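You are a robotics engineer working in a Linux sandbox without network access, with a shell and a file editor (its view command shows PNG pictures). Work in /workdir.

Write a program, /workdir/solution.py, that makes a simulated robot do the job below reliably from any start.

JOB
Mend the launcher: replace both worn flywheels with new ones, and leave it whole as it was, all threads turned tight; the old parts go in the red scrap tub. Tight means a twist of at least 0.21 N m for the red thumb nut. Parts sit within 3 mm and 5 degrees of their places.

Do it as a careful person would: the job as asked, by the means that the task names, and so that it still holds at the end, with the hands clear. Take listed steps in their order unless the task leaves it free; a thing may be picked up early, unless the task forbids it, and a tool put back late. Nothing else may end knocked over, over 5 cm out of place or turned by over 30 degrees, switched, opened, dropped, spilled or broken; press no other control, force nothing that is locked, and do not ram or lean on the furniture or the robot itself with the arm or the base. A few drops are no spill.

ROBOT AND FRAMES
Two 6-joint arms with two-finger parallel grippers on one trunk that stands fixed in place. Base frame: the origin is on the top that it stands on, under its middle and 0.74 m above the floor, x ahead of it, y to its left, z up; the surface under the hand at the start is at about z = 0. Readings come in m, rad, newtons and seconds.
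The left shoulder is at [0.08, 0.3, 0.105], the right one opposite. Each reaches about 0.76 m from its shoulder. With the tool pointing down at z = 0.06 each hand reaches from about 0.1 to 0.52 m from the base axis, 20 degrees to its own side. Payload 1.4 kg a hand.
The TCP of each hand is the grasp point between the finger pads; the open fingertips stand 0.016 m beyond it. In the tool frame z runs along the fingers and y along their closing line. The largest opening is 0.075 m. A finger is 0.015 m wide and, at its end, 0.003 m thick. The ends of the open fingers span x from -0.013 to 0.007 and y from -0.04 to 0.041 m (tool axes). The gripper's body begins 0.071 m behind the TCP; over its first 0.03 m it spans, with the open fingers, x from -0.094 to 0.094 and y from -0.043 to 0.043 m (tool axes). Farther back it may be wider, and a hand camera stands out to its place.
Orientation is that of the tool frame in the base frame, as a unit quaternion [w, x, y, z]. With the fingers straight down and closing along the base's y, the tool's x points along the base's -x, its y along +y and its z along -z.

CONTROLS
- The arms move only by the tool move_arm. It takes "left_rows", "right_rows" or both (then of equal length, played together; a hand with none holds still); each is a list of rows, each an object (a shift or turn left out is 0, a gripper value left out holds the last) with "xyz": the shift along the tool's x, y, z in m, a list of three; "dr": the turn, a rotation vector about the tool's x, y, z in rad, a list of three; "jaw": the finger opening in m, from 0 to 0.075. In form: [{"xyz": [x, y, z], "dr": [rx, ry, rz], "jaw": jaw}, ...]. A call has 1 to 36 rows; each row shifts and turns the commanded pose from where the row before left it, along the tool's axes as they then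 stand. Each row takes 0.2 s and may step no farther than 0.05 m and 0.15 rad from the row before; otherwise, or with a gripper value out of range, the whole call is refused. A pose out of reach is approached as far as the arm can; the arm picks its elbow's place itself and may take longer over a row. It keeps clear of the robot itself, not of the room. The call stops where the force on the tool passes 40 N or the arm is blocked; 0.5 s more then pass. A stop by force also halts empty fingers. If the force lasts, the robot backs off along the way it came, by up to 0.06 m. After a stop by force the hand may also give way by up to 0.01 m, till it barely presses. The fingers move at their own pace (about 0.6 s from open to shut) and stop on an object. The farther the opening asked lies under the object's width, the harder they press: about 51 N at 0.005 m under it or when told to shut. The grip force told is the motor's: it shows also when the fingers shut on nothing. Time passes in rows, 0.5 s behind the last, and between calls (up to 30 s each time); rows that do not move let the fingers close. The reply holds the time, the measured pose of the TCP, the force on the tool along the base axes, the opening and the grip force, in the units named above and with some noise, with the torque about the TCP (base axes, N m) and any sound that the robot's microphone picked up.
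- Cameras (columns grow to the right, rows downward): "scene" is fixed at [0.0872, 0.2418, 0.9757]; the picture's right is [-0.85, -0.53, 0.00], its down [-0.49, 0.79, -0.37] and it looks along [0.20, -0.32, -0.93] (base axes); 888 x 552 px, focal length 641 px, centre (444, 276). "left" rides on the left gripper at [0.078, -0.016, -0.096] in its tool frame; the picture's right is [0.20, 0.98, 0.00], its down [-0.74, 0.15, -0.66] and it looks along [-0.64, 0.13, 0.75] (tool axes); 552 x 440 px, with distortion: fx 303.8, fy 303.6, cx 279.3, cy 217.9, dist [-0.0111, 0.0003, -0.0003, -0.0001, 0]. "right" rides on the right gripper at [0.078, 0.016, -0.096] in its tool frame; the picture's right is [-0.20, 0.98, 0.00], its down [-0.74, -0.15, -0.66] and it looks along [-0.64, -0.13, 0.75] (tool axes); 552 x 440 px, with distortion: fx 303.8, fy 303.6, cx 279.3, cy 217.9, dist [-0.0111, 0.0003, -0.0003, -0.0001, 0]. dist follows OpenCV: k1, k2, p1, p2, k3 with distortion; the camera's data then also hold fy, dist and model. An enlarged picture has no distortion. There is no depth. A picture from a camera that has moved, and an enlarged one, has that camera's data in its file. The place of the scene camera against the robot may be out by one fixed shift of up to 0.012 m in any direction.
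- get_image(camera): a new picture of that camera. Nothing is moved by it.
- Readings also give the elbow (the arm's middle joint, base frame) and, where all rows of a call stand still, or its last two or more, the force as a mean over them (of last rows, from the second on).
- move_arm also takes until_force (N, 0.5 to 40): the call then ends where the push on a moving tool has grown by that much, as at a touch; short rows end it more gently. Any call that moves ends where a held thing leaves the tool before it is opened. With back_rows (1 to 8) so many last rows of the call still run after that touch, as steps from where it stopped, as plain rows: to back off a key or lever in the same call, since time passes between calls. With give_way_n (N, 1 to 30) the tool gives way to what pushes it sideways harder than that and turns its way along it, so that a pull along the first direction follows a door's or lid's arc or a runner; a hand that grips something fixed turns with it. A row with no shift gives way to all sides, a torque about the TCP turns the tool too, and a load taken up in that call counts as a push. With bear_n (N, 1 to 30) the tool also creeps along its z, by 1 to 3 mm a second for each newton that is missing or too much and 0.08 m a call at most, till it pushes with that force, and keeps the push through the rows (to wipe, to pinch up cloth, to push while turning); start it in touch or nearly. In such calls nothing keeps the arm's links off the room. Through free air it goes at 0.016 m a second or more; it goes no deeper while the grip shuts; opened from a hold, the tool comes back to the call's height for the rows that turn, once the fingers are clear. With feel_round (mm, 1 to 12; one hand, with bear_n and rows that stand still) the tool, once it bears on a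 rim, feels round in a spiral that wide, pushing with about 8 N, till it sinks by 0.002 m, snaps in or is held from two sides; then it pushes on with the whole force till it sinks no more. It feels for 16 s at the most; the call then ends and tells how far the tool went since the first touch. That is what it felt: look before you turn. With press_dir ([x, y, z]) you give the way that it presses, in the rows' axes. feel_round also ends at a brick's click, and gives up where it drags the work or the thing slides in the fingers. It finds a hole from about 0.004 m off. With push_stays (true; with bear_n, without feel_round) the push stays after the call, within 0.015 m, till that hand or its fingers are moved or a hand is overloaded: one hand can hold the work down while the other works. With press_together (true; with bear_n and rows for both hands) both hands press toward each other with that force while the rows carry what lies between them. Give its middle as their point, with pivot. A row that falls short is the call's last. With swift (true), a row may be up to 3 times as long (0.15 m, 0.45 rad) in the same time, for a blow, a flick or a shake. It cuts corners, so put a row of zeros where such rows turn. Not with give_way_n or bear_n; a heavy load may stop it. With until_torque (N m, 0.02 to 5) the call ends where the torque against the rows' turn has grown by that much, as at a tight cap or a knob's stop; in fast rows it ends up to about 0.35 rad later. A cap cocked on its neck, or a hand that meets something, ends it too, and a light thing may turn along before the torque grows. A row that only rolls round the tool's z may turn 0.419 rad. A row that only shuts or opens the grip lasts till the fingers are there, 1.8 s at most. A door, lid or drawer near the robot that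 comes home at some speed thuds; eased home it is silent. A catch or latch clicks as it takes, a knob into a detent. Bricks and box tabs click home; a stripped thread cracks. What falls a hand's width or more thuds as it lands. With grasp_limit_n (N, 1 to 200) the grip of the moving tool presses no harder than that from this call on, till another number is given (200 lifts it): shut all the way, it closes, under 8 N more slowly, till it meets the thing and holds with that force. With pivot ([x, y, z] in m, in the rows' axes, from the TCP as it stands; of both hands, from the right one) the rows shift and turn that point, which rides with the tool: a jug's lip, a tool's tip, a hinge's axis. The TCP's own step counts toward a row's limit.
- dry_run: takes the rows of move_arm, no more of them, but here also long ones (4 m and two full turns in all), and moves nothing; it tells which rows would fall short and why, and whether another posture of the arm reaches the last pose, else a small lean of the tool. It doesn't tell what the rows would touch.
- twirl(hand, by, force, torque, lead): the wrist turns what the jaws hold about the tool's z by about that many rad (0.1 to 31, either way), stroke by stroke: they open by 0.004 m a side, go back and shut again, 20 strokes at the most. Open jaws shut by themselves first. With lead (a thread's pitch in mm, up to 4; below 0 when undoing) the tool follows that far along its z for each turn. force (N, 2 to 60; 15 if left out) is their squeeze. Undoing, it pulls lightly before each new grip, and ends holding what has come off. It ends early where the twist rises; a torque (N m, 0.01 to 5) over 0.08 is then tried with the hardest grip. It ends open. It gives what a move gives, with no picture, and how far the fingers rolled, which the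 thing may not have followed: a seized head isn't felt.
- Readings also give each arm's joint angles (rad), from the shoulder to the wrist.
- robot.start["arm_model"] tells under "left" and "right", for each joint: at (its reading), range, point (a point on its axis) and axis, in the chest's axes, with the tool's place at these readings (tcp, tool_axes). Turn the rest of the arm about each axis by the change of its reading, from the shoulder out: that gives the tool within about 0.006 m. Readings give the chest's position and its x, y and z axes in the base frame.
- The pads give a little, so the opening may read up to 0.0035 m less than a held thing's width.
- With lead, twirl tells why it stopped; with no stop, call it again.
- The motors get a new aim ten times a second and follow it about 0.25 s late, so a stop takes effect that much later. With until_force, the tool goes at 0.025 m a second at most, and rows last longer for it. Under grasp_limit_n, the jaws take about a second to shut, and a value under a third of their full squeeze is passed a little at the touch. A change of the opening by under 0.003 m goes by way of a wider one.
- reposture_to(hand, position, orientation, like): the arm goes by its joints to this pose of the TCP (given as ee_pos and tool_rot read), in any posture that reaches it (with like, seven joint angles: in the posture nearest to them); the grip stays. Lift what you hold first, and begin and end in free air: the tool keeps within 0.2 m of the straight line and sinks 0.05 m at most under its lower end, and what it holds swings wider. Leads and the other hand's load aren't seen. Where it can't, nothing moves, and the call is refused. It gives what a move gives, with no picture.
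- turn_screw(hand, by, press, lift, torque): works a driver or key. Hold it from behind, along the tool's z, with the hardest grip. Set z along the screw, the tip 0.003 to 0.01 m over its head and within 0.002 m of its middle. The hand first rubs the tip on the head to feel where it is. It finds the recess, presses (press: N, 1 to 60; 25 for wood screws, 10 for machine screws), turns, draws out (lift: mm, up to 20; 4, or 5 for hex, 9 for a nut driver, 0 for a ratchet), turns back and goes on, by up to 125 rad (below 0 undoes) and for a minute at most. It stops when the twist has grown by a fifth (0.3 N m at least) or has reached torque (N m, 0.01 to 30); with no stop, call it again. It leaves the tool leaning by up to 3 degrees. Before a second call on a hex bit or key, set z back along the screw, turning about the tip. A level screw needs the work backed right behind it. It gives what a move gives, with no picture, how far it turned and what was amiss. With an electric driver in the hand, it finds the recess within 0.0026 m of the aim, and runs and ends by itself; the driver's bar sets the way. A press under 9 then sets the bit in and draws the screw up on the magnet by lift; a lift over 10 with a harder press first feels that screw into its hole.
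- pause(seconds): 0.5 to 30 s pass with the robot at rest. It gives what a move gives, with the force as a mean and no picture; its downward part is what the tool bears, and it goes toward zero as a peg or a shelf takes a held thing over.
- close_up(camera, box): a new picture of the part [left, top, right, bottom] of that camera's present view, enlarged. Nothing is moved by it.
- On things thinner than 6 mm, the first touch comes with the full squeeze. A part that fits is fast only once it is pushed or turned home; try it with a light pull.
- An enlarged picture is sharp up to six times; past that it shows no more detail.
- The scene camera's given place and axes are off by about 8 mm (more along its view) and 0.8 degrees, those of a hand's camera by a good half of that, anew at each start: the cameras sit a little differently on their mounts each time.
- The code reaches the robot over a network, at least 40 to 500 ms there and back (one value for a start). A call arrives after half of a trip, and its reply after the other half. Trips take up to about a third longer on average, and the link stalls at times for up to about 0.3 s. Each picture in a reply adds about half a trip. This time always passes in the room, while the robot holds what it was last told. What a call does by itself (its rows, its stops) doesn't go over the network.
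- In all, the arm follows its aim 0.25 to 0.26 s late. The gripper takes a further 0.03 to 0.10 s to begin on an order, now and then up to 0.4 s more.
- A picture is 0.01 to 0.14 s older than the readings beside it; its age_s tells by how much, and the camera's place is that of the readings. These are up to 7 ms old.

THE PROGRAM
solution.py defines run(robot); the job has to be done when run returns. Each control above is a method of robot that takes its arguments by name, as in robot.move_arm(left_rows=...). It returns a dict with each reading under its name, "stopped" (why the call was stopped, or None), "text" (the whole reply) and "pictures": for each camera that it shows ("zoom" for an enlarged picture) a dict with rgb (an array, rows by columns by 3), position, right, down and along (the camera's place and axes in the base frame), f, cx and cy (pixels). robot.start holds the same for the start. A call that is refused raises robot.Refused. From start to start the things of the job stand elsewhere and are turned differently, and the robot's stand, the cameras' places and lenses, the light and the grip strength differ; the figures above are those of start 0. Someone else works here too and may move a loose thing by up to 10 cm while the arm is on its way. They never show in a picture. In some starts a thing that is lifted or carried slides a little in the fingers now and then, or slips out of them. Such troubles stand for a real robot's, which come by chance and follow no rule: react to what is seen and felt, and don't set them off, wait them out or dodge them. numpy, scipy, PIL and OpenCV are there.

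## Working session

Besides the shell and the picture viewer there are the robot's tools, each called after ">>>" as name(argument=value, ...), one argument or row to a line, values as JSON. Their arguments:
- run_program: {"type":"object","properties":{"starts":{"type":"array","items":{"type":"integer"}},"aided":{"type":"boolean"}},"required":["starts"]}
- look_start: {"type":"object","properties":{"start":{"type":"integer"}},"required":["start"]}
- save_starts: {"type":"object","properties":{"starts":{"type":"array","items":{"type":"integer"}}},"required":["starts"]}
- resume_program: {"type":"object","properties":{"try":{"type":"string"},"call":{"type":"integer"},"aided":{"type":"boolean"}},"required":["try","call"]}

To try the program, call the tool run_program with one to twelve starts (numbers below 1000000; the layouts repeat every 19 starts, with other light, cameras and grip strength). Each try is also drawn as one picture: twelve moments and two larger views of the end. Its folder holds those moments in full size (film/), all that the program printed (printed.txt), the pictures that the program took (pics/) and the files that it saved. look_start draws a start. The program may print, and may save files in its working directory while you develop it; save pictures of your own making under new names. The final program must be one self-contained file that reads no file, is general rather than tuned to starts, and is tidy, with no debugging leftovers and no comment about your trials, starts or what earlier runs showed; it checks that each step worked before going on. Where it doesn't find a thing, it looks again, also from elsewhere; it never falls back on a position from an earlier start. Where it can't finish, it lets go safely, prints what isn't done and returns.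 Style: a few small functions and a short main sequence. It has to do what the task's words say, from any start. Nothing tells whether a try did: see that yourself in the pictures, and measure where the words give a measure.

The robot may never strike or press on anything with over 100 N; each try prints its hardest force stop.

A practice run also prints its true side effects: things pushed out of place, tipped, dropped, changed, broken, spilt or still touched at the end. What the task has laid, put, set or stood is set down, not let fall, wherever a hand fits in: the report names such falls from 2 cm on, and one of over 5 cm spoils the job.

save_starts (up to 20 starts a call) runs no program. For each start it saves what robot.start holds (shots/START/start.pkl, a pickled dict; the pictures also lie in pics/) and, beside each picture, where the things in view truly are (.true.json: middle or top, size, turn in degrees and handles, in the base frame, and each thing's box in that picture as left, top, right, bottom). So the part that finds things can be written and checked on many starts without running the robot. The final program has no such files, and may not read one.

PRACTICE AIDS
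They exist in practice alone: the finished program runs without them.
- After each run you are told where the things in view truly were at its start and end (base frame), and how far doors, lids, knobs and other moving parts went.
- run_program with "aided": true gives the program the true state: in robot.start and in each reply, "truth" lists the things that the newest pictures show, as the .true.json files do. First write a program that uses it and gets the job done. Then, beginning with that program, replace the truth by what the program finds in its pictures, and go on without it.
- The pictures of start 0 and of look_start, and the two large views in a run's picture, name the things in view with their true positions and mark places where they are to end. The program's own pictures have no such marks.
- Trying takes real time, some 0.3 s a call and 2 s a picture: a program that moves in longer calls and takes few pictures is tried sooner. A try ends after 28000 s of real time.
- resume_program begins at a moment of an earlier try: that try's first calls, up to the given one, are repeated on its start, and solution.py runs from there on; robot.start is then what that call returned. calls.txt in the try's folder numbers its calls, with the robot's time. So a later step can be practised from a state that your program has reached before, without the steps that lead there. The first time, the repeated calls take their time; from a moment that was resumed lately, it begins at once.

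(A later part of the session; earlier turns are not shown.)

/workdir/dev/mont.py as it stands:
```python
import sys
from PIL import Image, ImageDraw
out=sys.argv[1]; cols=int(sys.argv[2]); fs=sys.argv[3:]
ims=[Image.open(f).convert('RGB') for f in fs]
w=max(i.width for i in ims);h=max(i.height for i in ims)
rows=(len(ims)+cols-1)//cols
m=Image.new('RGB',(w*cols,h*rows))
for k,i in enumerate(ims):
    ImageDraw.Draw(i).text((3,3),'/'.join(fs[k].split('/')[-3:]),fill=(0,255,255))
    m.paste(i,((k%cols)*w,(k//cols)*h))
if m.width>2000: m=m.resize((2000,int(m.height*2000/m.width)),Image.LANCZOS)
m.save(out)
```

```bash
cd /workdir; for s in 40 50 48 43 42; do echo == $s; grep -E '!!|MOVE|draw_out|DROP|drop' runs/046_start$s/notes.txt | cut -c1-220 | head -50; done
```

```text
== 40
[0 0] MOVE 0 get_bearings launcher  real 0
[57 116] MOVE 1 set_aside thumb nut  real 256
[98 234] !! DROP thumb nut from [ 277. -108.  189.] <launc [288.  -2.  62.] -134.0 0> <red t [364.  78. 115.] -134.0 0> <red t [ 290. -112.    7.] -59.0 0>
[98 234] !! Trying again: induced drop.
[141 295] !! FIND thumb nut True posture 0 {0: None, 1: None, 2: None} [ 279. -104.   -3.] 0 0 None
[148 338] !! Trying again: the right hand does not get to its place.
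[163 362] !! Trying again: the fingers missed the thumb nut.
[181 388] !! Trying again: the thumb nut is caught.
[183 391]   draw_out
[183 391] !! DRAG thumb nut right tilt 0.3 [ 15. -13.   0.]
[191 413]   draw_out done <thumb 297 -107 7 y-63 t0>
[232 472] !! FIND thumb nut True posture 0 {0: None, 1: None, 2: None} [286. -99.  -4.] 0 0 None
[232 472]   draw_out
[232 472] !! DRAG thumb nut right tilt 0.3 [ 18. -30.   0.]
[240 518]   draw_out done <thumb 298 -105 7 y-58 t0>
[281 577] !! FIND thumb nut True posture 0 {0: None, 1: None, 2: None} [287. -97.  -3.] 0 0 None
[281 577]   draw_out
[281 577] !! DRAG thumb nut right tilt 0.3 [ 18. -30.   0.]
[288 621]   draw_out done <scrap 333 -247 18 y-91 t0> <thumb 298 -103 7 y-52 t0>
[329 680] !! FIND thumb nut True posture 0 {0: None, 1: None, 2: None} [287. -94.  -2.] 0 0 None
[329 680]   draw_out
[329 680] !! DRAG thumb nut right tilt 0.3 [ 18. -30.   0.]
[336 724]   draw_out done <thumb 300 -106 7 y-47 t0>
[377 782] !! FIND thumb nut True posture 0 {0: None, 1: None, 2: None} [288. -97.  -2.] 0 0 None
[377 782]   draw_out
[377 782] !! DRAG thumb nut right tilt 0.3 [ 18. -30.   0.]
[385 828]   draw_out done <thumb 297 -101 7 y-45 t0>
[426 888] !! FIND thumb nut True posture 0 {0: None, 1: None, 2: None} [286. -93.  -2.] 0 0 None
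[426 888]   draw_out
[426 888] !! DRAG thumb nut right tilt 0.3 [ 18. -30.   0.]
[433 932]   draw_out done <thumb 298 -101 7 y-44 t0>
[474 990] !! FIND thumb nut True posture 0 {0: None, 1: None, 2: None} [286. -92.  -2.] 0 0 None
[474 990]   draw_out
[474 990] !! DRAG thumb nut right tilt 0.3 [ 18. -30.   0.]
[481 1034]   draw_out done <thumb 300 -101 7 y-53 t0>
[522 1092] !! FIND thumb nut True posture 0 {0: None, 1: None, 2: None} [288. -92.  -3.] 0 0 None
[522 1092]   draw_out
[522 1092] !! DRAG thumb nut right tilt 0.3 [ 18. -30.   0.]
[529 1137]   draw_out done <thumb 300 -100 7 y-54 t0>
[529 1137] !! Stopping every attempt with the thumb nut failed
[529 1137] !! END <launc [288.  -2.  62.] -134.0 0> <wheel [288.  -2. 104.] -134.0 0>
== 50
[0 0] MOVE 0 get_bearings launcher  real 0
[58 140] MOVE 1 set_aside thumb nut  real 274
[111 315] MOVE 2 set_aside thumb nut  real 592
[157 457] !! DROP thumb nut from [156. -81. 230.] <launc [299. -76.  62.] -31.0 0> <red t [159. -15.   7.] -26.0 0> <red t [ 350. -220.    7.] 79.0 0>
[157 457] !! Trying again: induced drop.
[200 535] !! FIND thumb nut True posture 0 {0: None, 1: None, 2: None} [162. -20.  -2.] 0 0 None
[200 535]   draw_out
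[200 535] !! DRAG thumb nut left tilt 0.7 [-25.  43.   0.]
[207 583]   draw_out done <axle  252 -565 11 y-90 t0> <thumb 154 -13 7 y-28 t0>
[248 659] !! FIND thumb nut True posture 0 {0: None, 1: None, 2: None} [158. -16.   3.] 0 0 None
[255 703] !! Trying again: the left hand does not get to its place.
[264 720] !! Trying again: the left hand does not get to its place.
[266 723]   draw_out
[266 723] !! DRAG thumb nut right tilt 0.5 [-38. -32.   0.]
[277 757]   draw_out done <thumb 146 -15 15 y-42 t90>
[318 833] !! FIND thumb nut True posture 1 {0: None, 1: None, 2: None} [147. -20.  -1.] -133 0 None
[318 833]   draw_out
[318 833] !! DRAG thumb nut left tilt 0.2 [-25. -43.   0.]
[327 888]   draw_out done <thumb 139 -29 7 y-34 t180> <wheel 301 -77 104 y-31 t0> <worn  257 -50 69 y-32 t0>
[369 968] !! FIND thumb nut True posture 2 {0: None, 1: None, 2: None} [141. -38.  -3.] 180 0 None
[369 968]   draw_out
[369 968] !! DRAG thumb nut right tilt 0.7 [-19.  -7.   0.]
[385 1030]   draw_out done <thumb 125 -23 7 y-43 t180>
[426 1106] !! FIND thumb nut True posture 2 {0: None, 1: None, 2: None} [127. -18.  -5.] -180 0 None
[426 1106]   draw_out
[426 1106] !! DRAG thumb nut left tilt 0.1 [-10. -17.   0.]
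[433 1154]   draw_out done <thumb 123 -25 7 y-42 t180>
[474 1230] !! FIND thumb nut True posture 2 {0: None, 1: None, 2: None} [127. -30.   3.] -180 6 None
[534 1371] !! FIND thumb nut True posture 2 {0: None, 1: None, 2: None} [ 127. -134.    7.] 170 7 None
[547 1424] !! Trying again: the right hand does not get to its place.
[606 1530] !! FIND thumb nut True posture 1 {0: None, 1: None, 2: None} [ 276. -185.   -2.] -17 0 None
[606 1530]   draw_out
[606 1530] !! DRAG thumb nut right tilt 0.0 [-10. -17.   0.]
[613 1576]   draw_out done <thumb 271 -186 15 y74 t90>
[654 1649] !! FIND thumb nut True posture 1 {0: None, 1: None, 2: None} [ 276. -193.   -1.] -22 0 None
[671 1710] !! Stopping every attempt with the thumb nut failed
[671 1710] !! END <launc [301. -76.  62.] -32.0 0> <wheel [301. -76. 104.] -32.0 0>
== 48
[0 0] MOVE 0 get_bearings launcher  real 0
[56 112] MOVE 1 set_aside thumb nut  real 246
[115 248] MOVE 2 set_aside thumb nut  real 499
[169 386] !! DROP thumb nut from [317.  69. 192.] <launc [227. -11.  62.] -108.0 0> <red t [312.  70.  20.] -2.0 0> <red t [ 311. -126.    7.] 5.0 0>
[169 386] !! Trying again: induced drop.
[212 446] !! FIND thumb nut True posture 0 {0: None, 1: None, 2: None} [323.  65.   8.] 0 0 None
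[212 446]   draw_out
[212 446] !! DRAG thumb nut left tilt 0.2 [50.  0.  0.]
[219 491]   draw_out done <thumb 331 81 15 y-103 t90>
[260 548] !! FIND thumb nut True posture 1 {0: None, 1: None, 2: None} [342.  79.  -0.] -13 0 None
[260 548]   draw_out
[260 548] !! DRAG thumb nut left tilt 0.1 [25. 43.  0.]
[267 593]   draw_out done <thumb 333 89 15 y-103 t90>
[308 650] !! FIND thumb nut True posture 1 {0: None, 1: None, 2: None} [343.  86.  -1.] -17 0 None
[308 650]   draw_out
[308 650] !! DRAG thumb nut left tilt 0.0 [ 47. -17.   0.]
[315 694]   draw_out done <thumb 345 85 7 y-117 t180>
[356 752] !! FIND thumb nut True posture 2 {0: None, 1: None, 2: None} [349.  87.   6.] 0 7 None
[356 752]   draw_out
[356 752] !! DRAG thumb nut left tilt 0.5 [35.  0.  0.]
[364 801]   draw_out done 
[405 861] !! FIND thumb nut True posture 2 {0: None, 1: None, 2: None} [373.  81.   1.] 0 0 None
[464 978] !! FIND thumb nut True posture 1 {0: None, 1: None, 2: None} [397.  73.  -1.] -103 0 None
[522 1094] !! FIND thumb nut True posture 1 {0: None, 1: None, 2: None} [393.  74.   1.] 60 0 None
[580 1210] !! FIND thumb nut True posture 0 {0: None, 1: None, 2: None} [399.  76.  -2.] 180 0 None
[599 1266] MOVE 3 set_aside guard  real 2420
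[611 1283] !! DROP guard from [298.  70. 168.] <launc [227. -11.  62.] -108.0 0> <wheel [330.  88.  16.] -34.0 175>
[611 1283] !! Trying again: induced drop.
[654 1346] !! FIND guard True posture 0 {0: None} [338.  87.  12.] 146 6 None
[672 1401] MOVE 4 scrap worn flywheel  real 2615
[689 1433] MOVE 5 fit_on guard  real 2652
[703 1456] !! DROP guard from [302.  73. 167.] <launc [227. -11.  62.] -108.0 0> <wheel [353.  89.  12.] -48.0 17>
[703 1456] !! Trying again: induced drop.
[746 1518] !! FIND guard True posture 0 {0: None} [360.  86.   8.] 131 18 None
[779 1594] !! END <launc [227. -11.  62.] -108.0 0> <wheel [227. -12. 104.] -108.0 0>
== 43
[0 0] MOVE 0 get_bearings launcher  real 0
[57 112] MOVE 1 set_aside thumb nut  real 233
[104 235] MOVE 2 set_aside thumb nut  real 450
[162 383] MOVE 3 set_aside guard  real 668
[174 400] !! DROP guard from [234. 141. 209.] <launc [227.  77.  62.] -89.0 0> <wheel [244.  61.  51.] -26.0 32>
[174 400] !! Trying again: induced drop.
[217 460] !! FIND guard True posture 0 {0: None} [241.  64.  42.] 154 31 None
[217 460]   draw_out
[217 460] !! DRAG guard left tilt 0.0 [47. 17.  0.]
[227 509]   draw_out done <wheel 280 72 49 y-14 t0>
[268 566] !! FIND guard True posture 0 {0: None} [279.  72.  43.] 165 0 None
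[285 620] MOVE 4 scrap worn flywheel  real 1216
[289 632] !! Trying again: the worn flywheel has moved.
[303 653] !! DROP worn flywheel from [ 293. -143.  170.] <launc [247.  85.  62.] -99.0 0> <worn  [255. 135.  70.] 37.0 0> <worn  [ 295. -143.   14.] 164.0 0>
[303 653] !! Trying again: induced drop.
[346 712] !! FIND worn flywheel True posture 0 {0: None, 1: None} [ 294. -143.    0.] -70 0 None
[363 764] MOVE 5 fit_on guard  real 1554
[378 790] !! DROP guard from [247.  89. 170.] <launc [247.  85.  62.] -99.0 0> <wheel [247.  85. 104.] -99.0 0>
[378 790] !! Trying again: induced drop.
[421 853] !! FIND guard True posture 0 {0: None} [246.  86.  99.] 80 0 None
[448 919] !! END <launc [247.  85.  62.] -99.0 0> <wheel [248.  84. 104.] -99.0 0>
== 42
[0 0] MOVE 0 get_bearings launcher  real 0
[57 122] MOVE 1 set_aside thumb nut  real 259
[104 267] !! DROP thumb nut from [307. -77. 191.] <launc [227.  75.  62.] -87.0 0> <red t [221. 185. 115.] -87.0 0> <red t [305. -70.   7.] 96.0 0>
[104 267] !! Trying again: induced drop.
[147 335] !! FIND thumb nut True posture 0 {0: None, 1: None, 2: None} [308. -71.  -2.] 0 0 None
[159 387] !! Trying again: the right hand does not get to its place.
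[178 416] MOVE 2 set_aside thumb nut  real 824
[233 568] MOVE 3 set_aside guard  real 971
[245 586] !! DROP guard from [280. 138. 170.] <launc [227.  75.  62.] -87.0 0> <wheel [276. 140.  37.] -86.0 15>
[245 586] !! Trying again: induced drop.
[288 654] !! FIND guard True posture 0 {0: None} [281. 136.  32.] 94 14 None
[288 654]   draw_out
[288 654] !! DRAG guard left tilt 0.1 [50.  0.  0.]
[295 704]   draw_out done <new f 367 71 10 y-43 t0> <wheel 315 150 11 y-90 t5>
[336 770] !! FIND guard True posture 0 {0: None} [313. 145.  12.] 90 5 None
[353 826] MOVE 4 scrap worn flywheel  real 1589
[371 864] MOVE 5 fit_on guard  real 1631
[385 890] !! DROP guard from [280. 140. 167.] <launc [227.  75.  62.] -87.0 0> <wheel [296. 140.  14.] -76.0 12>
[385 890] !! Trying again: induced drop.
[428 958] !! FIND guard True posture 0 {0: None} [299. 137.  10.] 104 12 None
[457 1030] !! END <launc [227.  75.  62.] -87.0 0> <wheel [227.  75. 104.] -87.0 0>
```

```bash
cd /workdir; awk '/^\[141 /,/^\[191 /' runs/046_start40/notes.txt | cut -c1-200; ls runs/046_start40/pics | grep scene; ls runs/046_start40/fit_01[4-9]*
```

```text
[141 295]       r 11 at [ 185.9 -457.5  190.6] miss [-1.4  0.8 -0.6] [ 0.2 -0.  -0.8] f [ 1.9 -1.3  2. ] m 0.03 w 74.9 g 0.1
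[141 295]   survey done <crank 332 -500 28 y-90 t0> <steel 252 -480 35 y-90 t0> <steel 252 -510 35 y-90 t0>
[141 295] !! FIND thumb nut True posture 0 {0: None, 1: None, 2: None} [ 279. -104.   -3.] 0 0 None
[141 295]   plan thumb nut at [ 278.76 -104.01   -3.19] right tilt 0.4 relay False
[141 295]   pick
[142 326]       r 1 at [ 185.7 -457.5  190.5] miss [0. 0. 0.] [0. 0. 0.] f [ 0.1 -0.2  0.6] m 0.01 w 74.9 g 0.0
[143 334]       r 18 at [ 283.8 -107.    70.9] miss [-2.3  0.1 -3.9] [-0.   0.4  0.2] f [ 1.8 -0.2  2.4] m -0.03 w 74.9 g 0.0
[144 334]     locate thumb nut r144 40/45,42/45 sd=2.3 at [ 275.97 -102.84   -1.62] yaw 0.1 lean [0. 0.] d=[-2.79  1.18  1.57]
[145 335]       r 1 at [ 283.  -107.6   69.2] miss [0. 0. 0.] [0. 0. 0.] f [0.6 0.6 0.8] m 0.0 w 47.9 g 0.0
[146 337]       r 5 at [ 279.4 -106.8   43.7] miss [-0.8  1.1 -3.1] [0.  0.2 0.1] f [-0.2 -0.1 -0.1] m -0.04 w 47.9 g 0.0
[147 337]     locate thumb nut r147 42/48,44/48 sd=2.3 at [ 276.03 -102.94   -1.62] yaw 0.4 lean [0. 0.] d=[ 0.07 -0.1  -0.  ]
[148 338]       r 5 at [ 277.7 -105.    31.5] miss [  0.9  -0.7 -12.9] [-0.8 -0.7  0.4] f [ 5.2 -1.  10.1] m 0.19 w 47.9 g 0.0
[148 338] !! Trying again: the right hand does not get to its place.
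[148 338]   make_safe
[149 340]       r 2 at [ 282.  -101.8   31.7] miss [-4.3 -3.1 -0.2] [-1.3  1.   0.3] f [ 5.1 -1.5  9.3] m 0.11 w 59.8 g 0.2
[150 341]       r 3 at [ 276.5 -102.4   54.7] miss [ 1.2 -2.6 16.8] [ 0.5  0.  -0.8] f [-1.4 -1.6 -1.2] m 0.0 w 74.9 g 0.2
[150 341]   make_safe done 
[150 341]   plan thumb nut at [ 276.03 -102.94   -1.62] right tilt 0.4 relay False
[150 341]   pick
[151 345]       r 1 at [ 276.6 -102.1   54.9] miss [0. 0. 0.] [0. 0. 0.] f [ 0.1 -1.  -0.4] m 0.0 w 74.9 g 0.0
[152 347]       r 8 at [ 277.7 -101.7   62.8] miss [ 1.1 -4.   5.8] [ 0.1  0.4 -0.5] f [1.7 0.2 2.3] m 0.0 w 74.9 g 0.0
[153 347]     locate thumb nut r153 44/49,45/49 sd=1.9 at [ 276.95 -103.99   -1.23] yaw 0.2 lean [0. 0.] d=[ 0.92 -1.05  0.39]
[154 349]       r 1 at [ 277.8 -102.8   61.6] miss [0. 0. 0.] [0. 0. 0.] f [-0.6 -0.1 -0.9] m -0.01 w 47.9 g 0.0
[155 350]       r 5 at [ 280.1 -106.6   38.6] miss [-0.5 -0.2  2.4] [ 0.2  0.3 -0.2] f [-0.7  0.8  0.7] m -0.04 w 47.9 g 0.0
[156 350]     locate thumb nut r156 45/49,45/49 sd=2.2 at [ 277.07 -104.13   -1.41] yaw -0.4 lean [0. 0.] d=[ 0.12 -0.14 -0.17]
[157 352]       r 5 at [ 278.5 -105.8   30.6] miss [  1.2  -1.  -11.6] [-0.9 -0.6  0.3] f [ 3.1 -1.  10.3] m 0.1 w 47.9 g 0.0
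[158 354]       r 5 at [ 277.8 -105.7   28.4] miss [ 1.8 -1.2 -9.4] [-2.1 -1.3  1. ] f [ 6.3 -1.8 15.6] m 0.21 w 47.6 g 0.0
[159 356]       r 5 at [ 278.3 -106.4   28.6] miss [ 1.4 -0.4 -9.6] [-1.2 -0.8  0.8] f [ 7.6 -3.4 20.3] m 0.31 w 47.6 g 0.0
[160 357]       r 5 at [ 279.1 -106.9   28.9] miss [ 0.5  0.1 -9.9] [-0.6 -0.4  0.7] f [ 5.1 -6.1 22.6] m 0.33 w 47.9 g 0.0
[161 359]       r 5 at [ 277.3 -107.5   26.9] miss [ 2.3  0.7 -7.9] [-0.5 -0.8  0.7] f [ 7.2 -5.2 27.7] m 0.37 w 47.9 g 0.0
[162 360]       r 5 at [ 276.7 -107.9   25.1] miss [ 2.9  1.1 -6.1] [-0.4 -1.2  0.5] f [ 6.  -7.4 29.1] m 0.42 w 47.9 g 0.7
[163 362]       r 1 at [ 273.3 -113.6   23.4] miss [0. 0. 0.] [0. 0. 0.] f [  3.8 -10.1  28.4] m 0.44 w 8.8 g 51.2
[163 362] !! Trying again: the fingers missed the thumb nut.
[163 362]   make_safe
[164 363]       r 2 at [ 278.1 -108.8   23.7] miss [-4.9 -4.9 -0.2] [-1.2  1.1  0.5] f [ 4.1 -7.9 28.1] m 0.49 w 21.0 g 1.4
[165 365]       r 3 at [ 294.9 -102.    35. ] miss [-21.6 -11.6  28.5] [ 0.1  6.3 -0. ] f [ 4.9 -2.   6.9] m 0.14 w 74.5 g 0.0
[165 365]   make_safe done <thumb 298 -110 7 y-67 t0> <thumb 365 77 115 y-134 t0>
[165 365]   plan thumb nut at [ 277.07 -104.13   -1.41] right tilt 0.4 relay False
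[165 365]   pick
[166 369]       r 1 at [ 294.9 -102.    35. ] miss [0. 0. 0.] [0. 0. 0.] f [ 4.7 -2.3  7.5] m 0.17 w 74.5 g 0.1
[167 371]       r 6 at [ 282.8 -104.3   39.3] miss [-3.  -2.6 29.5] [ 3.1  2.5 -1. ] f [-2.4 -0.4 -0.1] m 0.01 w 74.9 g 0.2
[168 371]     locate thumb nut r168 50/50,50/50 sd=1.7 at [ 285.55 -102.32   -1.45] yaw -0.4 lean [0. 0.] d=[ 8.47  1.81 -0.05]
[169 372]       r 1 at [ 282.7 -104.7   39.1] miss [0. 0. 0.] [0. 0. 0.] f [-1.5 -0.1  0.5] m -0.02 w 47.9 g 0.2
[170 374]       r 5 at [ 288.5 -104.3   30.8] miss [-0.3 -0.8 10. ] [ 0.9  1.1 -0.5] f [-2.3 -2.7  0.1] m 0.05 w 47.9 g 0.1
[171 375]       r 5 at [ 289.  -105.4   37.9] miss [-0.8  0.2  2.9] [0.4 0.  0.1] f [0.3 1.  0.4] m -0.06 w 47.9 g 0.0
[172 375]     locate thumb nut r172 46/48,46/48 sd=2.2 at [ 285.07 -102.34   -1.69] yaw -0.3 lean [0. 0.] d=[-0.47 -0.02 -0.24]
[173 377]       r 5 at [ 286.9 -103.5   25.5] miss [ 1.3 -1.7 -6.8] [-1.  -0.8  0.2] f [2.8 1.  7.3] m 0.1 w 47.9 g 0.1
[174 379]       r 5 at [ 287.4 -104.5   24. ] miss [ 0.8 -0.7 -5.3] [-1.  -0.8  0.6] f [ 4.  -0.9 10.1] m 0.1 w 47.9 g 0.0
[175 380]       r 5 at [ 287.9 -105.4   24.7] miss [ 0.3  0.2 -5.9] [-0.3 -0.3  0.3] f [ 6.3 -1.6 11.6] m 0.23 w 47.9 g 0.1
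[176 382]       r 5 at [ 288.  -105.3   24.4] miss [ 0.2  0.1 -5.6] [-0.4 -0.4  0.4] f [ 4.  -3.5 14.6] m 0.25 w 47.9 g 0.1
[177 384]       r 5 at [ 287.8 -104.7   23.9] miss [ 0.4 -0.4 -5.2] [-0.7 -0.4  0.4] f [ 6.3 -4.5 17.6] m 0.25 w 47.9 g 0.0
[178 385]       r 5 at [ 287.8 -104.6   23.8] miss [ 0.5 -0.6 -5.1] [-0.7 -0.4  0.5] f [ 8.2 -4.2 20.2] m 0.36 w 47.9 g 0.0
[179 386]       r 1 at [ 279.4 -112.9   22.2] miss [0. 0. 0.] [0. 0. 0.] f [ 4.1 -7.  19.2] m 0.33 w 28.0 g 51.1
[180 387]       r 2 at [ 284.5 -109.    31.5] miss [ 3.7  3.8 24.3] [ 2.7  0.4 -1.3] f [-0.3 -2.  -1.4] m 0.0 w 28.0 g 51.0
[181 388]       r 1 at [ 285.6 -103.8   24.7] miss [ 2.6 -1.3 -5.9] [-0.5 -0.7 -0.3] f [ 4.1 -5.1 19.3] m 0.28 w 28.0 g 50.8
[181 388] !! Trying again: the thumb nut is caught.
[181 388]   make_safe
[182 389]       r 2 at [291.2 -99.7  25. ] miss [-5.7 -4.1 -0.3] [-1.2  1.2  0.5] f [ 5.6 -4.1 18.3] m 0.26 w 39.9 g 0.0
[183 391]       r 3 at [ 287.1 -106.9   34.5] miss [-1.5  3.  30.2] [ 2.8  1.3 -1.1] f [ 0.6 -0.6 -0.8] m 0.01 w 74.9 g 0.1
[183 391]   make_safe done <thumb 298 -107 7 y-63 t0>
[183 391]   draw_out
[183 391] !! DRAG thumb nut right tilt 0.3 [ 15. -13.   0.]
[184 394]       r 1 at [ 287.3 -106.8   34.8] miss [0. 0. 0.] [0. 0. 0.] f [-0.4  0.8 -1.7] m -0.03 w 74.9 g 0.0
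[185 401]       r 32 at [ 290.7 -104.5   60.4] miss [-1.6 -0.4 17.1] [ 1.6  2.  -0.6] f [2.9 0.8 1.7] m 0.02 w 74.9 g 0.0
[186 401]     locate thumb nut r186 33/43,32/43 sd=1.4 at [284.79 -99.83  -2.17] yaw -0.3 lean [0. 0.] d=[-0.28  2.5  -0.48]
[187 403]       r 1 at [ 290.6 -105.5   58.6] miss [0. 0. 0.] [0. 0. 0.] f [ 0.8  0.8 -0.5] m -0.07 w 0.0 g 35.9
[188 404]       r 5 at [ 289.8 -102.9   33.8] miss [-1.   0.5  5.3] [ 1.1  0.7 -0.4] f [0.5 0.2 0.5] m 0.0 w 0.0 g 36.5
[189 406]       r 5 at [ 288.9 -101.    37.3] miss [-0.2 -1.4  1.7] [ 0.1  0.2 -0.1] f [-0.1 -0.1  0.7] m 0.01 w 0.0 g 36.8
[190 411]       r 23 at [ 300.1 -110.8   24.9] miss [  8.6  -8.3 -10.9] [-2.7 -1.8  0.5] f [-2.3 -0.1  6. ] m -0.03 w 0.0 g 36.1
[191 413]       r 3 at [ 299.8 -109.8   61.8] miss [ 0.2 -1.   5.2] [-0.2 -0.4  0. ] f [-0.8 -0.1 -0.3] m -0.01 w 0.0 g 36.7
000_scene.json
000_scene.png
122_scene.json
122_scene.png
runs/046_start40/fit_0144_thumb.jpg
runs/046_start40/fit_0147_thumb.jpg
runs/046_start40/fit_0153_thumb.jpg
runs/046_start40/fit_0156_thumb.jpg
runs/046_start40/fit_0168_thumb.jpg
runs/046_start40/fit_0172_thumb.jpg
runs/046_start40/fit_0186_thumb.jpg
```

```bash
cd /workdir; cat src/b_*.py; awk '/^\[147 /,/^\[178 /' runs/046_start42/notes.txt | cut -c1-200
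```

```text
# ---------------------------------------------------------------- shapes

# A convex piece, with the colours inside and outside its outline; one without colours only hides others.
# A face is a drum on the end of another, and shows only from the side that it points to.
Part = namedtuple("Part", "points inside outside weight face", defaults=("", "", 1.0, False))
# Seen from above: half length, half width, corner radius and height of the outline, and bands of
# (colours, from, to) by their distance from that outline, below 0 inside it.
Pattern = namedtuple("Pattern", "length width corner height bands")
# Width between the pads, height of their touch, its distance beyond the TCP, and the way from pin's top to seat.
Grip = namedtuple("Grip", "width height depth entry")
# A thing in one posture. If it lies over, lying is the pose of its upright frame in this one.
Kind = namedtuple("Kind", "name parts pattern grip lying", defaults=(None, None))


def block(length, width, low, high, x=0.0, y=0.0):
    return np.array([[x + i * length, y + j * width, z] for i in (-1, 1) for j in (-1, 1) for z in (low, high)])


def ring(radius, height, x=0.0):
    a = np.linspace(0, 2 * np.pi, 60, endpoint=False)
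    return np.c_[x + radius * np.cos(a), radius * np.sin(a), np.full(60, height)]


def drum(radius, start, end, x=0.0):
    return np.vstack([ring(radius, start, x), ring(radius, end, x)])


def rounded(length, width, corner, height):
    return np.vstack([ring(corner, 0)[::3] + c for c in block(length - corner, width - corner, height, height)[::2]])


def is_round(kind):
    return kind.pattern.length == kind.pattern.width


def is_on_rim(kind):
    return kind.pattern.length < kind.pattern.width


def laid(kind, lying, pattern, grip_height):
    parts = [part._replace(points=apply(lying, part.points)) for part in kind.parts]
    return Kind(kind.name, parts, pattern, kind.grip._replace(height=grip_height, depth=0.01), lying)


def on_rim(kind, middle, half):
    """A round thing standing on its rim, which reaches by half to either side of the height middle."""
    radius, bands = kind.pattern.width, kind.pattern.bands
    pattern = Pattern(half, radius, 0, 1.3 * radius, [(bands[0][0], -half, 0), bands[-1]])
    return laid(kind, pose(radius * UP, [0, np.pi / 2, 0]) @ pose(-middle * UP), pattern, radius)


def flywheel(name, colour, hub_edge, tyre_edge, weight):
    parts = [Part(drum(0.0167, 0.0201, 0.0202), *hub_edge, weight, True),
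             Part(drum(0.0167, -0.0001, -0.0002), *hub_edge, weight, True),
             Part(np.vstack([drum(0.026, 0.0013, 0.0187), drum(0.0247, 0, 0.02)]), *tyre_edge, weight)]
    bands = [(colour, -0.009, -0.001), ("light paler", -0.021, -0.012), ("wood light red", 0.01, 0.018)]
    return Kind(name, parts, Pattern(0.026, 0.026, 0.026, 0.02, bands), Grip(0.052, 0.012, 0.008, 0.034))


STUD, SHAFT = 0.11, 0.051
STUD_TOP, SHAFT_TOP = 0.124, 0.093
PITCH, THREAD = 0.00125, 0.0075

NEW = flywheel("new flywheel", "green", ("light wood dark", "green"), ("green", "wood light dark red orange"), 1.0)
WORN = flywheel("worn flywheel", "dark dimmer", ("paler", "dimmer"), ("dark light", "wood red orange paler"), 0.3)
NUT = Kind("thumb nut", [Part(drum(0.008, 0.004, 0), "orange dark", "red", 0.3, True),
                         Part(drum(0.01465, 0.004, 0.0139), "red", "orange wood light dark", 0.3)],
           Pattern(0.015, 0.015, 0.015, 0.011, [("red", -0.01, -0.002), ("orange wood light dark", 0.007, 0.013)]),
           Grip(0.03, 0.011, 0.01, 0.016))
GUARD = Kind("guard", [Part(block(0.1278, 0.0258, 0.0002, 0.0078), "orange", "wood light dark green")],
             Pattern(0.128, 0.026, 0, 0.006, [("orange red", -0.026, -0.003), ("wood light dark", 0.006, 0.016)]),
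             Grip(0.052, 0.005, 0.0125, 0.024))
TUB = Kind("scrap tub", [Part(np.vstack([rounded(0.0795, 0.0495, 0.0125, 0.035), rounded(0.0745, 0.045, 0.008, 0)]),
                              "red orange", "wood light dark", 0.3)],
           Pattern(0.08, 0.05, 0.01, 0.02, [("red", -0.016, -0.002), ("wood light dark", 0.014, 0.026)]))
TUB_WALLS = [block(0.08, 0.003, 0, 0.035, y=y) for y in (-0.047, 0.047)] + \
            [block(0.003, 0.05, 0, 0.035, x=x) for x in (-0.077, 0.077)]
LAUNCHER = Kind("launcher",
                [Part(drum(0.004, 0.1, STUD_TOP, x)) for x in (-STUD, STUD)] +
                [Part(drum(0.008, 0.012, 0.1, x)) for x in (-STUD, STUD)] +
                [Part(drum(0.004, 0.059, SHAFT_TOP, x)) for x in (-SHAFT, SHAFT)] +
                [Part(drum(0.021, 0.012, 0.058, x)) for x in (-SHAFT, SHAFT)] +
                [Part(block(0.005, 0.064, 0.012, 0.048, x)) for x in (-0.013, 0.013)] +
                [Part(block(0.1296, 0.0594, 0.012, 0.012), "light", "wood")],
                Pattern(0.13, 0.06, 0, 0.012, [("light", -0.018, -0.002), ("wood", 0.008, 0.018)]))

# The postures that a thing may fall into, each a quarter turn on from the one before.
POSTURES = {
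    GUARD.name: [GUARD],
    NEW.name: [NEW, on_rim(NEW, 0.01, 0.01)],
    WORN.name: [WORN, on_rim(WORN, 0.01, 0.01)],
    NUT.name: [NUT, on_rim(NUT, 0.009, 0.005), laid(NUT, pose(0.014 * UP, [0, np.pi, 0]), NUT.pattern, 0.009)],
}

# The edges of both fingers that the left hand's camera sees, with the jaws shut (tool frame).
FINGER_EDGES = np.array([
    [[5.91, -21.58, -46.04], [5.57, -7.82, -12.4], [5.57, -2.81, 15.58], [2.29, -0.83, 18.31],
     [-10.19, 0.13, 10.66], [-59.26, -2.94, -45.61]],
    [[-48.69, 1.78, -33.37], [-7.26, -0.43, 13.91], [4.31, 0.01, 15.35], [5.69, 2.38, 15.34],
     [5.94, 7.07, -12.46], [6.25, 19.63, -43.32]]]) / 1000


def underside(kind):
    length, width = kind.pattern[:2]
    if is_round(kind):
        return ring(width, 0)[::2]
    return np.array([[x, y, 0] for x in np.linspace(-length, length, 27) for y in (-width, 0, width)])


def finger_edges(side, opening):
    edges = FINGER_EDGES + np.multiply.outer([[-opening / 2], [opening / 2]], [0, 1, 0])
    return edges if side == "left" else edges[::-1, ::-1] * [1, -1, 1]


def hand_points(opening):
    """Points on the fingers and under the gripper's body (tool frame)."""
    points = [[x, y, -0.066] for x in np.linspace(-0.094, 0.094, 13) for y in np.linspace(-0.055, 0.055, 7)]
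    for z in (0.016, 0.008, 0.0, -0.01, -0.02, -0.032, -0.046):
        back = np.interp(z, [-0.046, 0.016], [-0.059, -0.007])
        thick = np.interp(z, [-0.046, -0.012, 0.016], [0.022, 0.008, 0.003])
        points += [[x, side * (opening / 2 + y), z] for x in np.linspace(back, 0.006, int(2.5 - back / 0.01))
                   for y in (0, thick) for side in (-1, 1)]
    return np.array(points)
[147 335]       r 11 at [ 184.3 -456.1  190. ] miss [-0.  -0.5 -0. ] [ 0.1 -0.1 -1. ] f [ 1.3  0.6 -1.2] m 0.06 w 74.5 g 0.2
[147 335]   survey done 
[147 335] !! FIND thumb nut True posture 0 {0: None, 1: None, 2: None} [308. -71.  -2.] 0 0 None
[147 335]   plan thumb nut at [307.75 -71.32  -2.17] right tilt 0.4 relay False
[147 335]   pick
[148 366]       r 1 at [ 184.2 -456.6  190.5] miss [0. 0. 0.] [0. 0. 0.] f [-0.6 -0.3 -1. ] m 0.03 w 74.5 g 0.0
[149 373]       r 17 at [313.5 -75.   71.4] miss [-3.3  0.7 -3.4] [-0.3  0.4  0.2] f [0.9 1.1 2. ] m -0.01 w 74.5 g 0.0
[150 373]     locate thumb nut r150 44/46,45/46 sd=2.1 at [305.34 -70.39  -1.98] yaw -0.3 lean [0. 0.] d=[-2.4   0.93  0.19]
[151 375]       r 1 at [312.7 -74.2  71.3] miss [0. 0. 0.] [0. 0. 0.] f [0.3 0.4 0.6] m 0.05 w 47.6 g 0.0
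[152 376]       r 5 at [308.6 -74.   41.9] miss [-0.8  0.6 -1.6] [-0.2  0.2 -0.1] f [0.  0.  0.8] m -0.02 w 47.6 g 0.0
[153 376]     locate thumb nut r153 48/49,48/49 sd=2.0 at [305.02 -69.98  -1.69] yaw -0.4 lean [0. 0.] d=[-0.33  0.41  0.29]
[154 378]       r 5 at [305.3 -75.3  28.9] miss [  2.5   1.9 -10.7] [-0.3 -0.6 -0.1] f [ 1.  -2.2  7.6] m 0.19 w 47.6 g 0.7
[155 380]       r 5 at [305.  -74.9  28.1] miss [ 2.8  1.5 -9.9] [-0.4 -0.7  0.1] f [ 2.4 -4.5 12.3] m 0.32 w 47.6 g 1.0
[156 382]       r 5 at [305.2 -74.4  27. ] miss [ 2.6  1.  -8.8] [-0.8 -0.9  0.1] f [ 2.9 -6.3 15. ] m 0.35 w 47.9 g 2.3
[157 384]       r 5 at [304.6 -74.6  25.9] miss [ 3.2  1.2 -7.7] [-1.  -1.2  0.2] f [ 1.2 -8.1 17.7] m 0.46 w 47.9 g 1.8
[158 385]       r 5 at [304.5 -75.2  25.9] miss [ 3.3  1.8 -7.7] [-0.6 -1.2  0.4] f [ 3.5 -9.5 20.7] m 0.5 w 47.9 g 2.3
[159 387]       r 5 at [304.6 -75.   25.5] miss [ 3.2  1.6 -7.3] [-0.6 -1.2  0.2] f [  1.9 -11.6  23.9] m 0.55 w 47.9 g 2.9
[159 387] !! Trying again: the right hand does not get to its place.
[159 387]   make_safe
[160 388]       reply stopped in row 2 (right hand): the force on the tool passed its limit at 40 N (the readings are from after the stop); the commanded pose is now the measured one stopped in row 2 
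[160 388]   plan thumb nut at [305.02 -69.98  -1.69] right tilt 0.4 relay False
[160 388]   pick
[161 392]       r 1 at [306.3 -75.1  25.4] miss [0. 0. 0.] [0. 0. 0.] f [ 0.7 -0.2  1.2] m 0.03 w 74.8 g 0.0
[162 394]       r 7 at [308.8 -71.2  69. ] miss [-0.8 -1.3 -0.5] [-0.3  0.8  0.1] f [ 1.8 -0.2  0.7] m -0.01 w 74.8 g 0.0
[163 394]     locate thumb nut r163 47/48,47/48 sd=1.9 at [305.12 -70.54  -1.59] yaw 0.2 lean [0. 0.] d=[ 0.11 -0.56  0.11]
[164 396]       r 1 at [309.5 -72.1  67.6] miss [0. 0. 0.] [0. 0. 0.] f [ 0.2 -0.1  0.4] m -0.01 w 47.9 g 0.1
[165 397]       r 5 at [309.4 -71.6  41.4] miss [-1.2 -1.4 -0.7] [ 0.2  0.4 -0.2] f [ 0.4 -0.8  0.4] m 0.02 w 47.9 g 0.1
[166 397]     locate thumb nut r166 50/50,50/50 sd=1.9 at [305.23 -70.82  -1.72] yaw -0.1 lean [0. 0.] d=[ 0.11 -0.27 -0.13]
[167 399]       r 5 at [308.2 -72.6  21.2] miss [-0.1 -0.4 -2.6] [ 0.1  0.2 -0.2] f [0.4 0.6 2.4] m 0.02 w 47.9 g 0.1
[168 401]       r 5 at [307.5 -72.4  19.4] miss [ 0.6 -0.6 -0.8] [-0.3 -0.2  0.1] f [ 0.  -0.3  0.9] m -0.01 w 47.9 g 0.0
[169 403]       r 1 at [300.9 -79.7  17.5] miss [0. 0. 0.] [0. 0. 0.] f [-1.5 -2.1  2.4] m 0.22 w 27.9 g 51.4
[170 404]       r 2 at [308.9 -74.5  48.5] miss [-0.7  1.5  7.1] [ 0.3 -0.2 -0. ] f [-2.3 -2.6 -3.8] m 0.03 w 27.9 g 51.1
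[170 404]   pick done <thumb 307 -72 38 y95 t1>
[170 404]   set_down
[171 408]       r 13 at [ 344.4 -103.2   81. ] miss [-0.4 -0.5 -0.8] [-0.2  0.1 -0.1] f [0.1 0.2 2.1] m 0.01 w 27.9 g 51.0
[172 408]     load thumb nut 32/32 shift [-0.4  -0.02  0.22] turn [-0.01  0.55  0.01]
[173 410]       r 5 at [ 343.6 -104.3   41.2] miss [ 0.2 -0.1 -1. ] [-0.   0.2  0.2] f [-0.3  0.4  0.7] m -0.01 w 27.9 g 51.3
[174 412]       r 6 at [ 343.6 -104.4   16.9] miss [ 0.2  0.1 -2.7] [-0.   0.2  0.2] f [0.5 0.2 3.7] m 0.01 w 27.9 g 50.6
[174 412]   let_go
[175 413]       r 2 at [ 343.5 -104.4   15.7] miss [0.3 0.  1.2] [-0.1 -0.2  0.3] f [ 0.3 -0.6 -0.3] m 0.01 w 39.1 g 0.0
[176 414]       r 3 at [ 342.1 -104.5   52.8] miss [1.7 0.1 4.1] [-0.  -0.5 -0. ] f [ 0.  0. -1.] m -0.03 w 75.1 g 0.0
[177 416]       r 2 at [ 343.6 -104.3   72.3] miss [ 0.3 -0.1  2.9] [-0.1 -0.3  0.2] f [ 1.2 -0.3  0.1] m 0.04 w 75.1 g 0.1
[178 416]     locate thumb nut r178 47/48,48/48 sd=1.8 at [ 343.75 -101.46   -1.71] yaw 75.5 lean [0. 0.] d=[-1.25 -1.46  1.6 ]
```

```bash
cd /workdir; python3 dev/mont.py /tmp/a.png 2 runs/046_start40/pics/122_scene.png runs/046_start40/fit_0156_thumb.jpg runs/046_start40/fit_0172_thumb.jpg runs/046_start42/fit_0153_thumb.jpg; ls runs/046_start40/film runs/046_start42/film; grep -n -E '^(15[7-9]|16[0-6])\b' runs/046_start40/calls.txt | cut -c1-200 | head
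```

```text
runs/046_start40/film:
00_0s.png
01_41s.png
02_86s.png
03_146s.png
04_186s.png
05_247s.png
06_326s.png
07_452s.png
08_608s.png
09_859s.png
10_1021s.png
11_1137s.png

runs/046_start42/film:
00_0s.png
01_25s.png
02_91s.png
03_133s.png
04_193s.png
05_246s.png
06_335s.png
07_430s.png
08_586s.png
09_731s.png
10_937s.png
11_1031s.png
157:157 352.1 s move_arm
158:158 353.8 s move_arm
159:159 355.5 s move_arm
160:160 357.2 s move_arm
161:161 358.8 s move_arm
162:162 360.5 s move_arm
163:163 361.8 s move_arm
164:164 363.0 s move_arm
165:165 364.6 s move_arm
166:166 368.7 s move_arm
```

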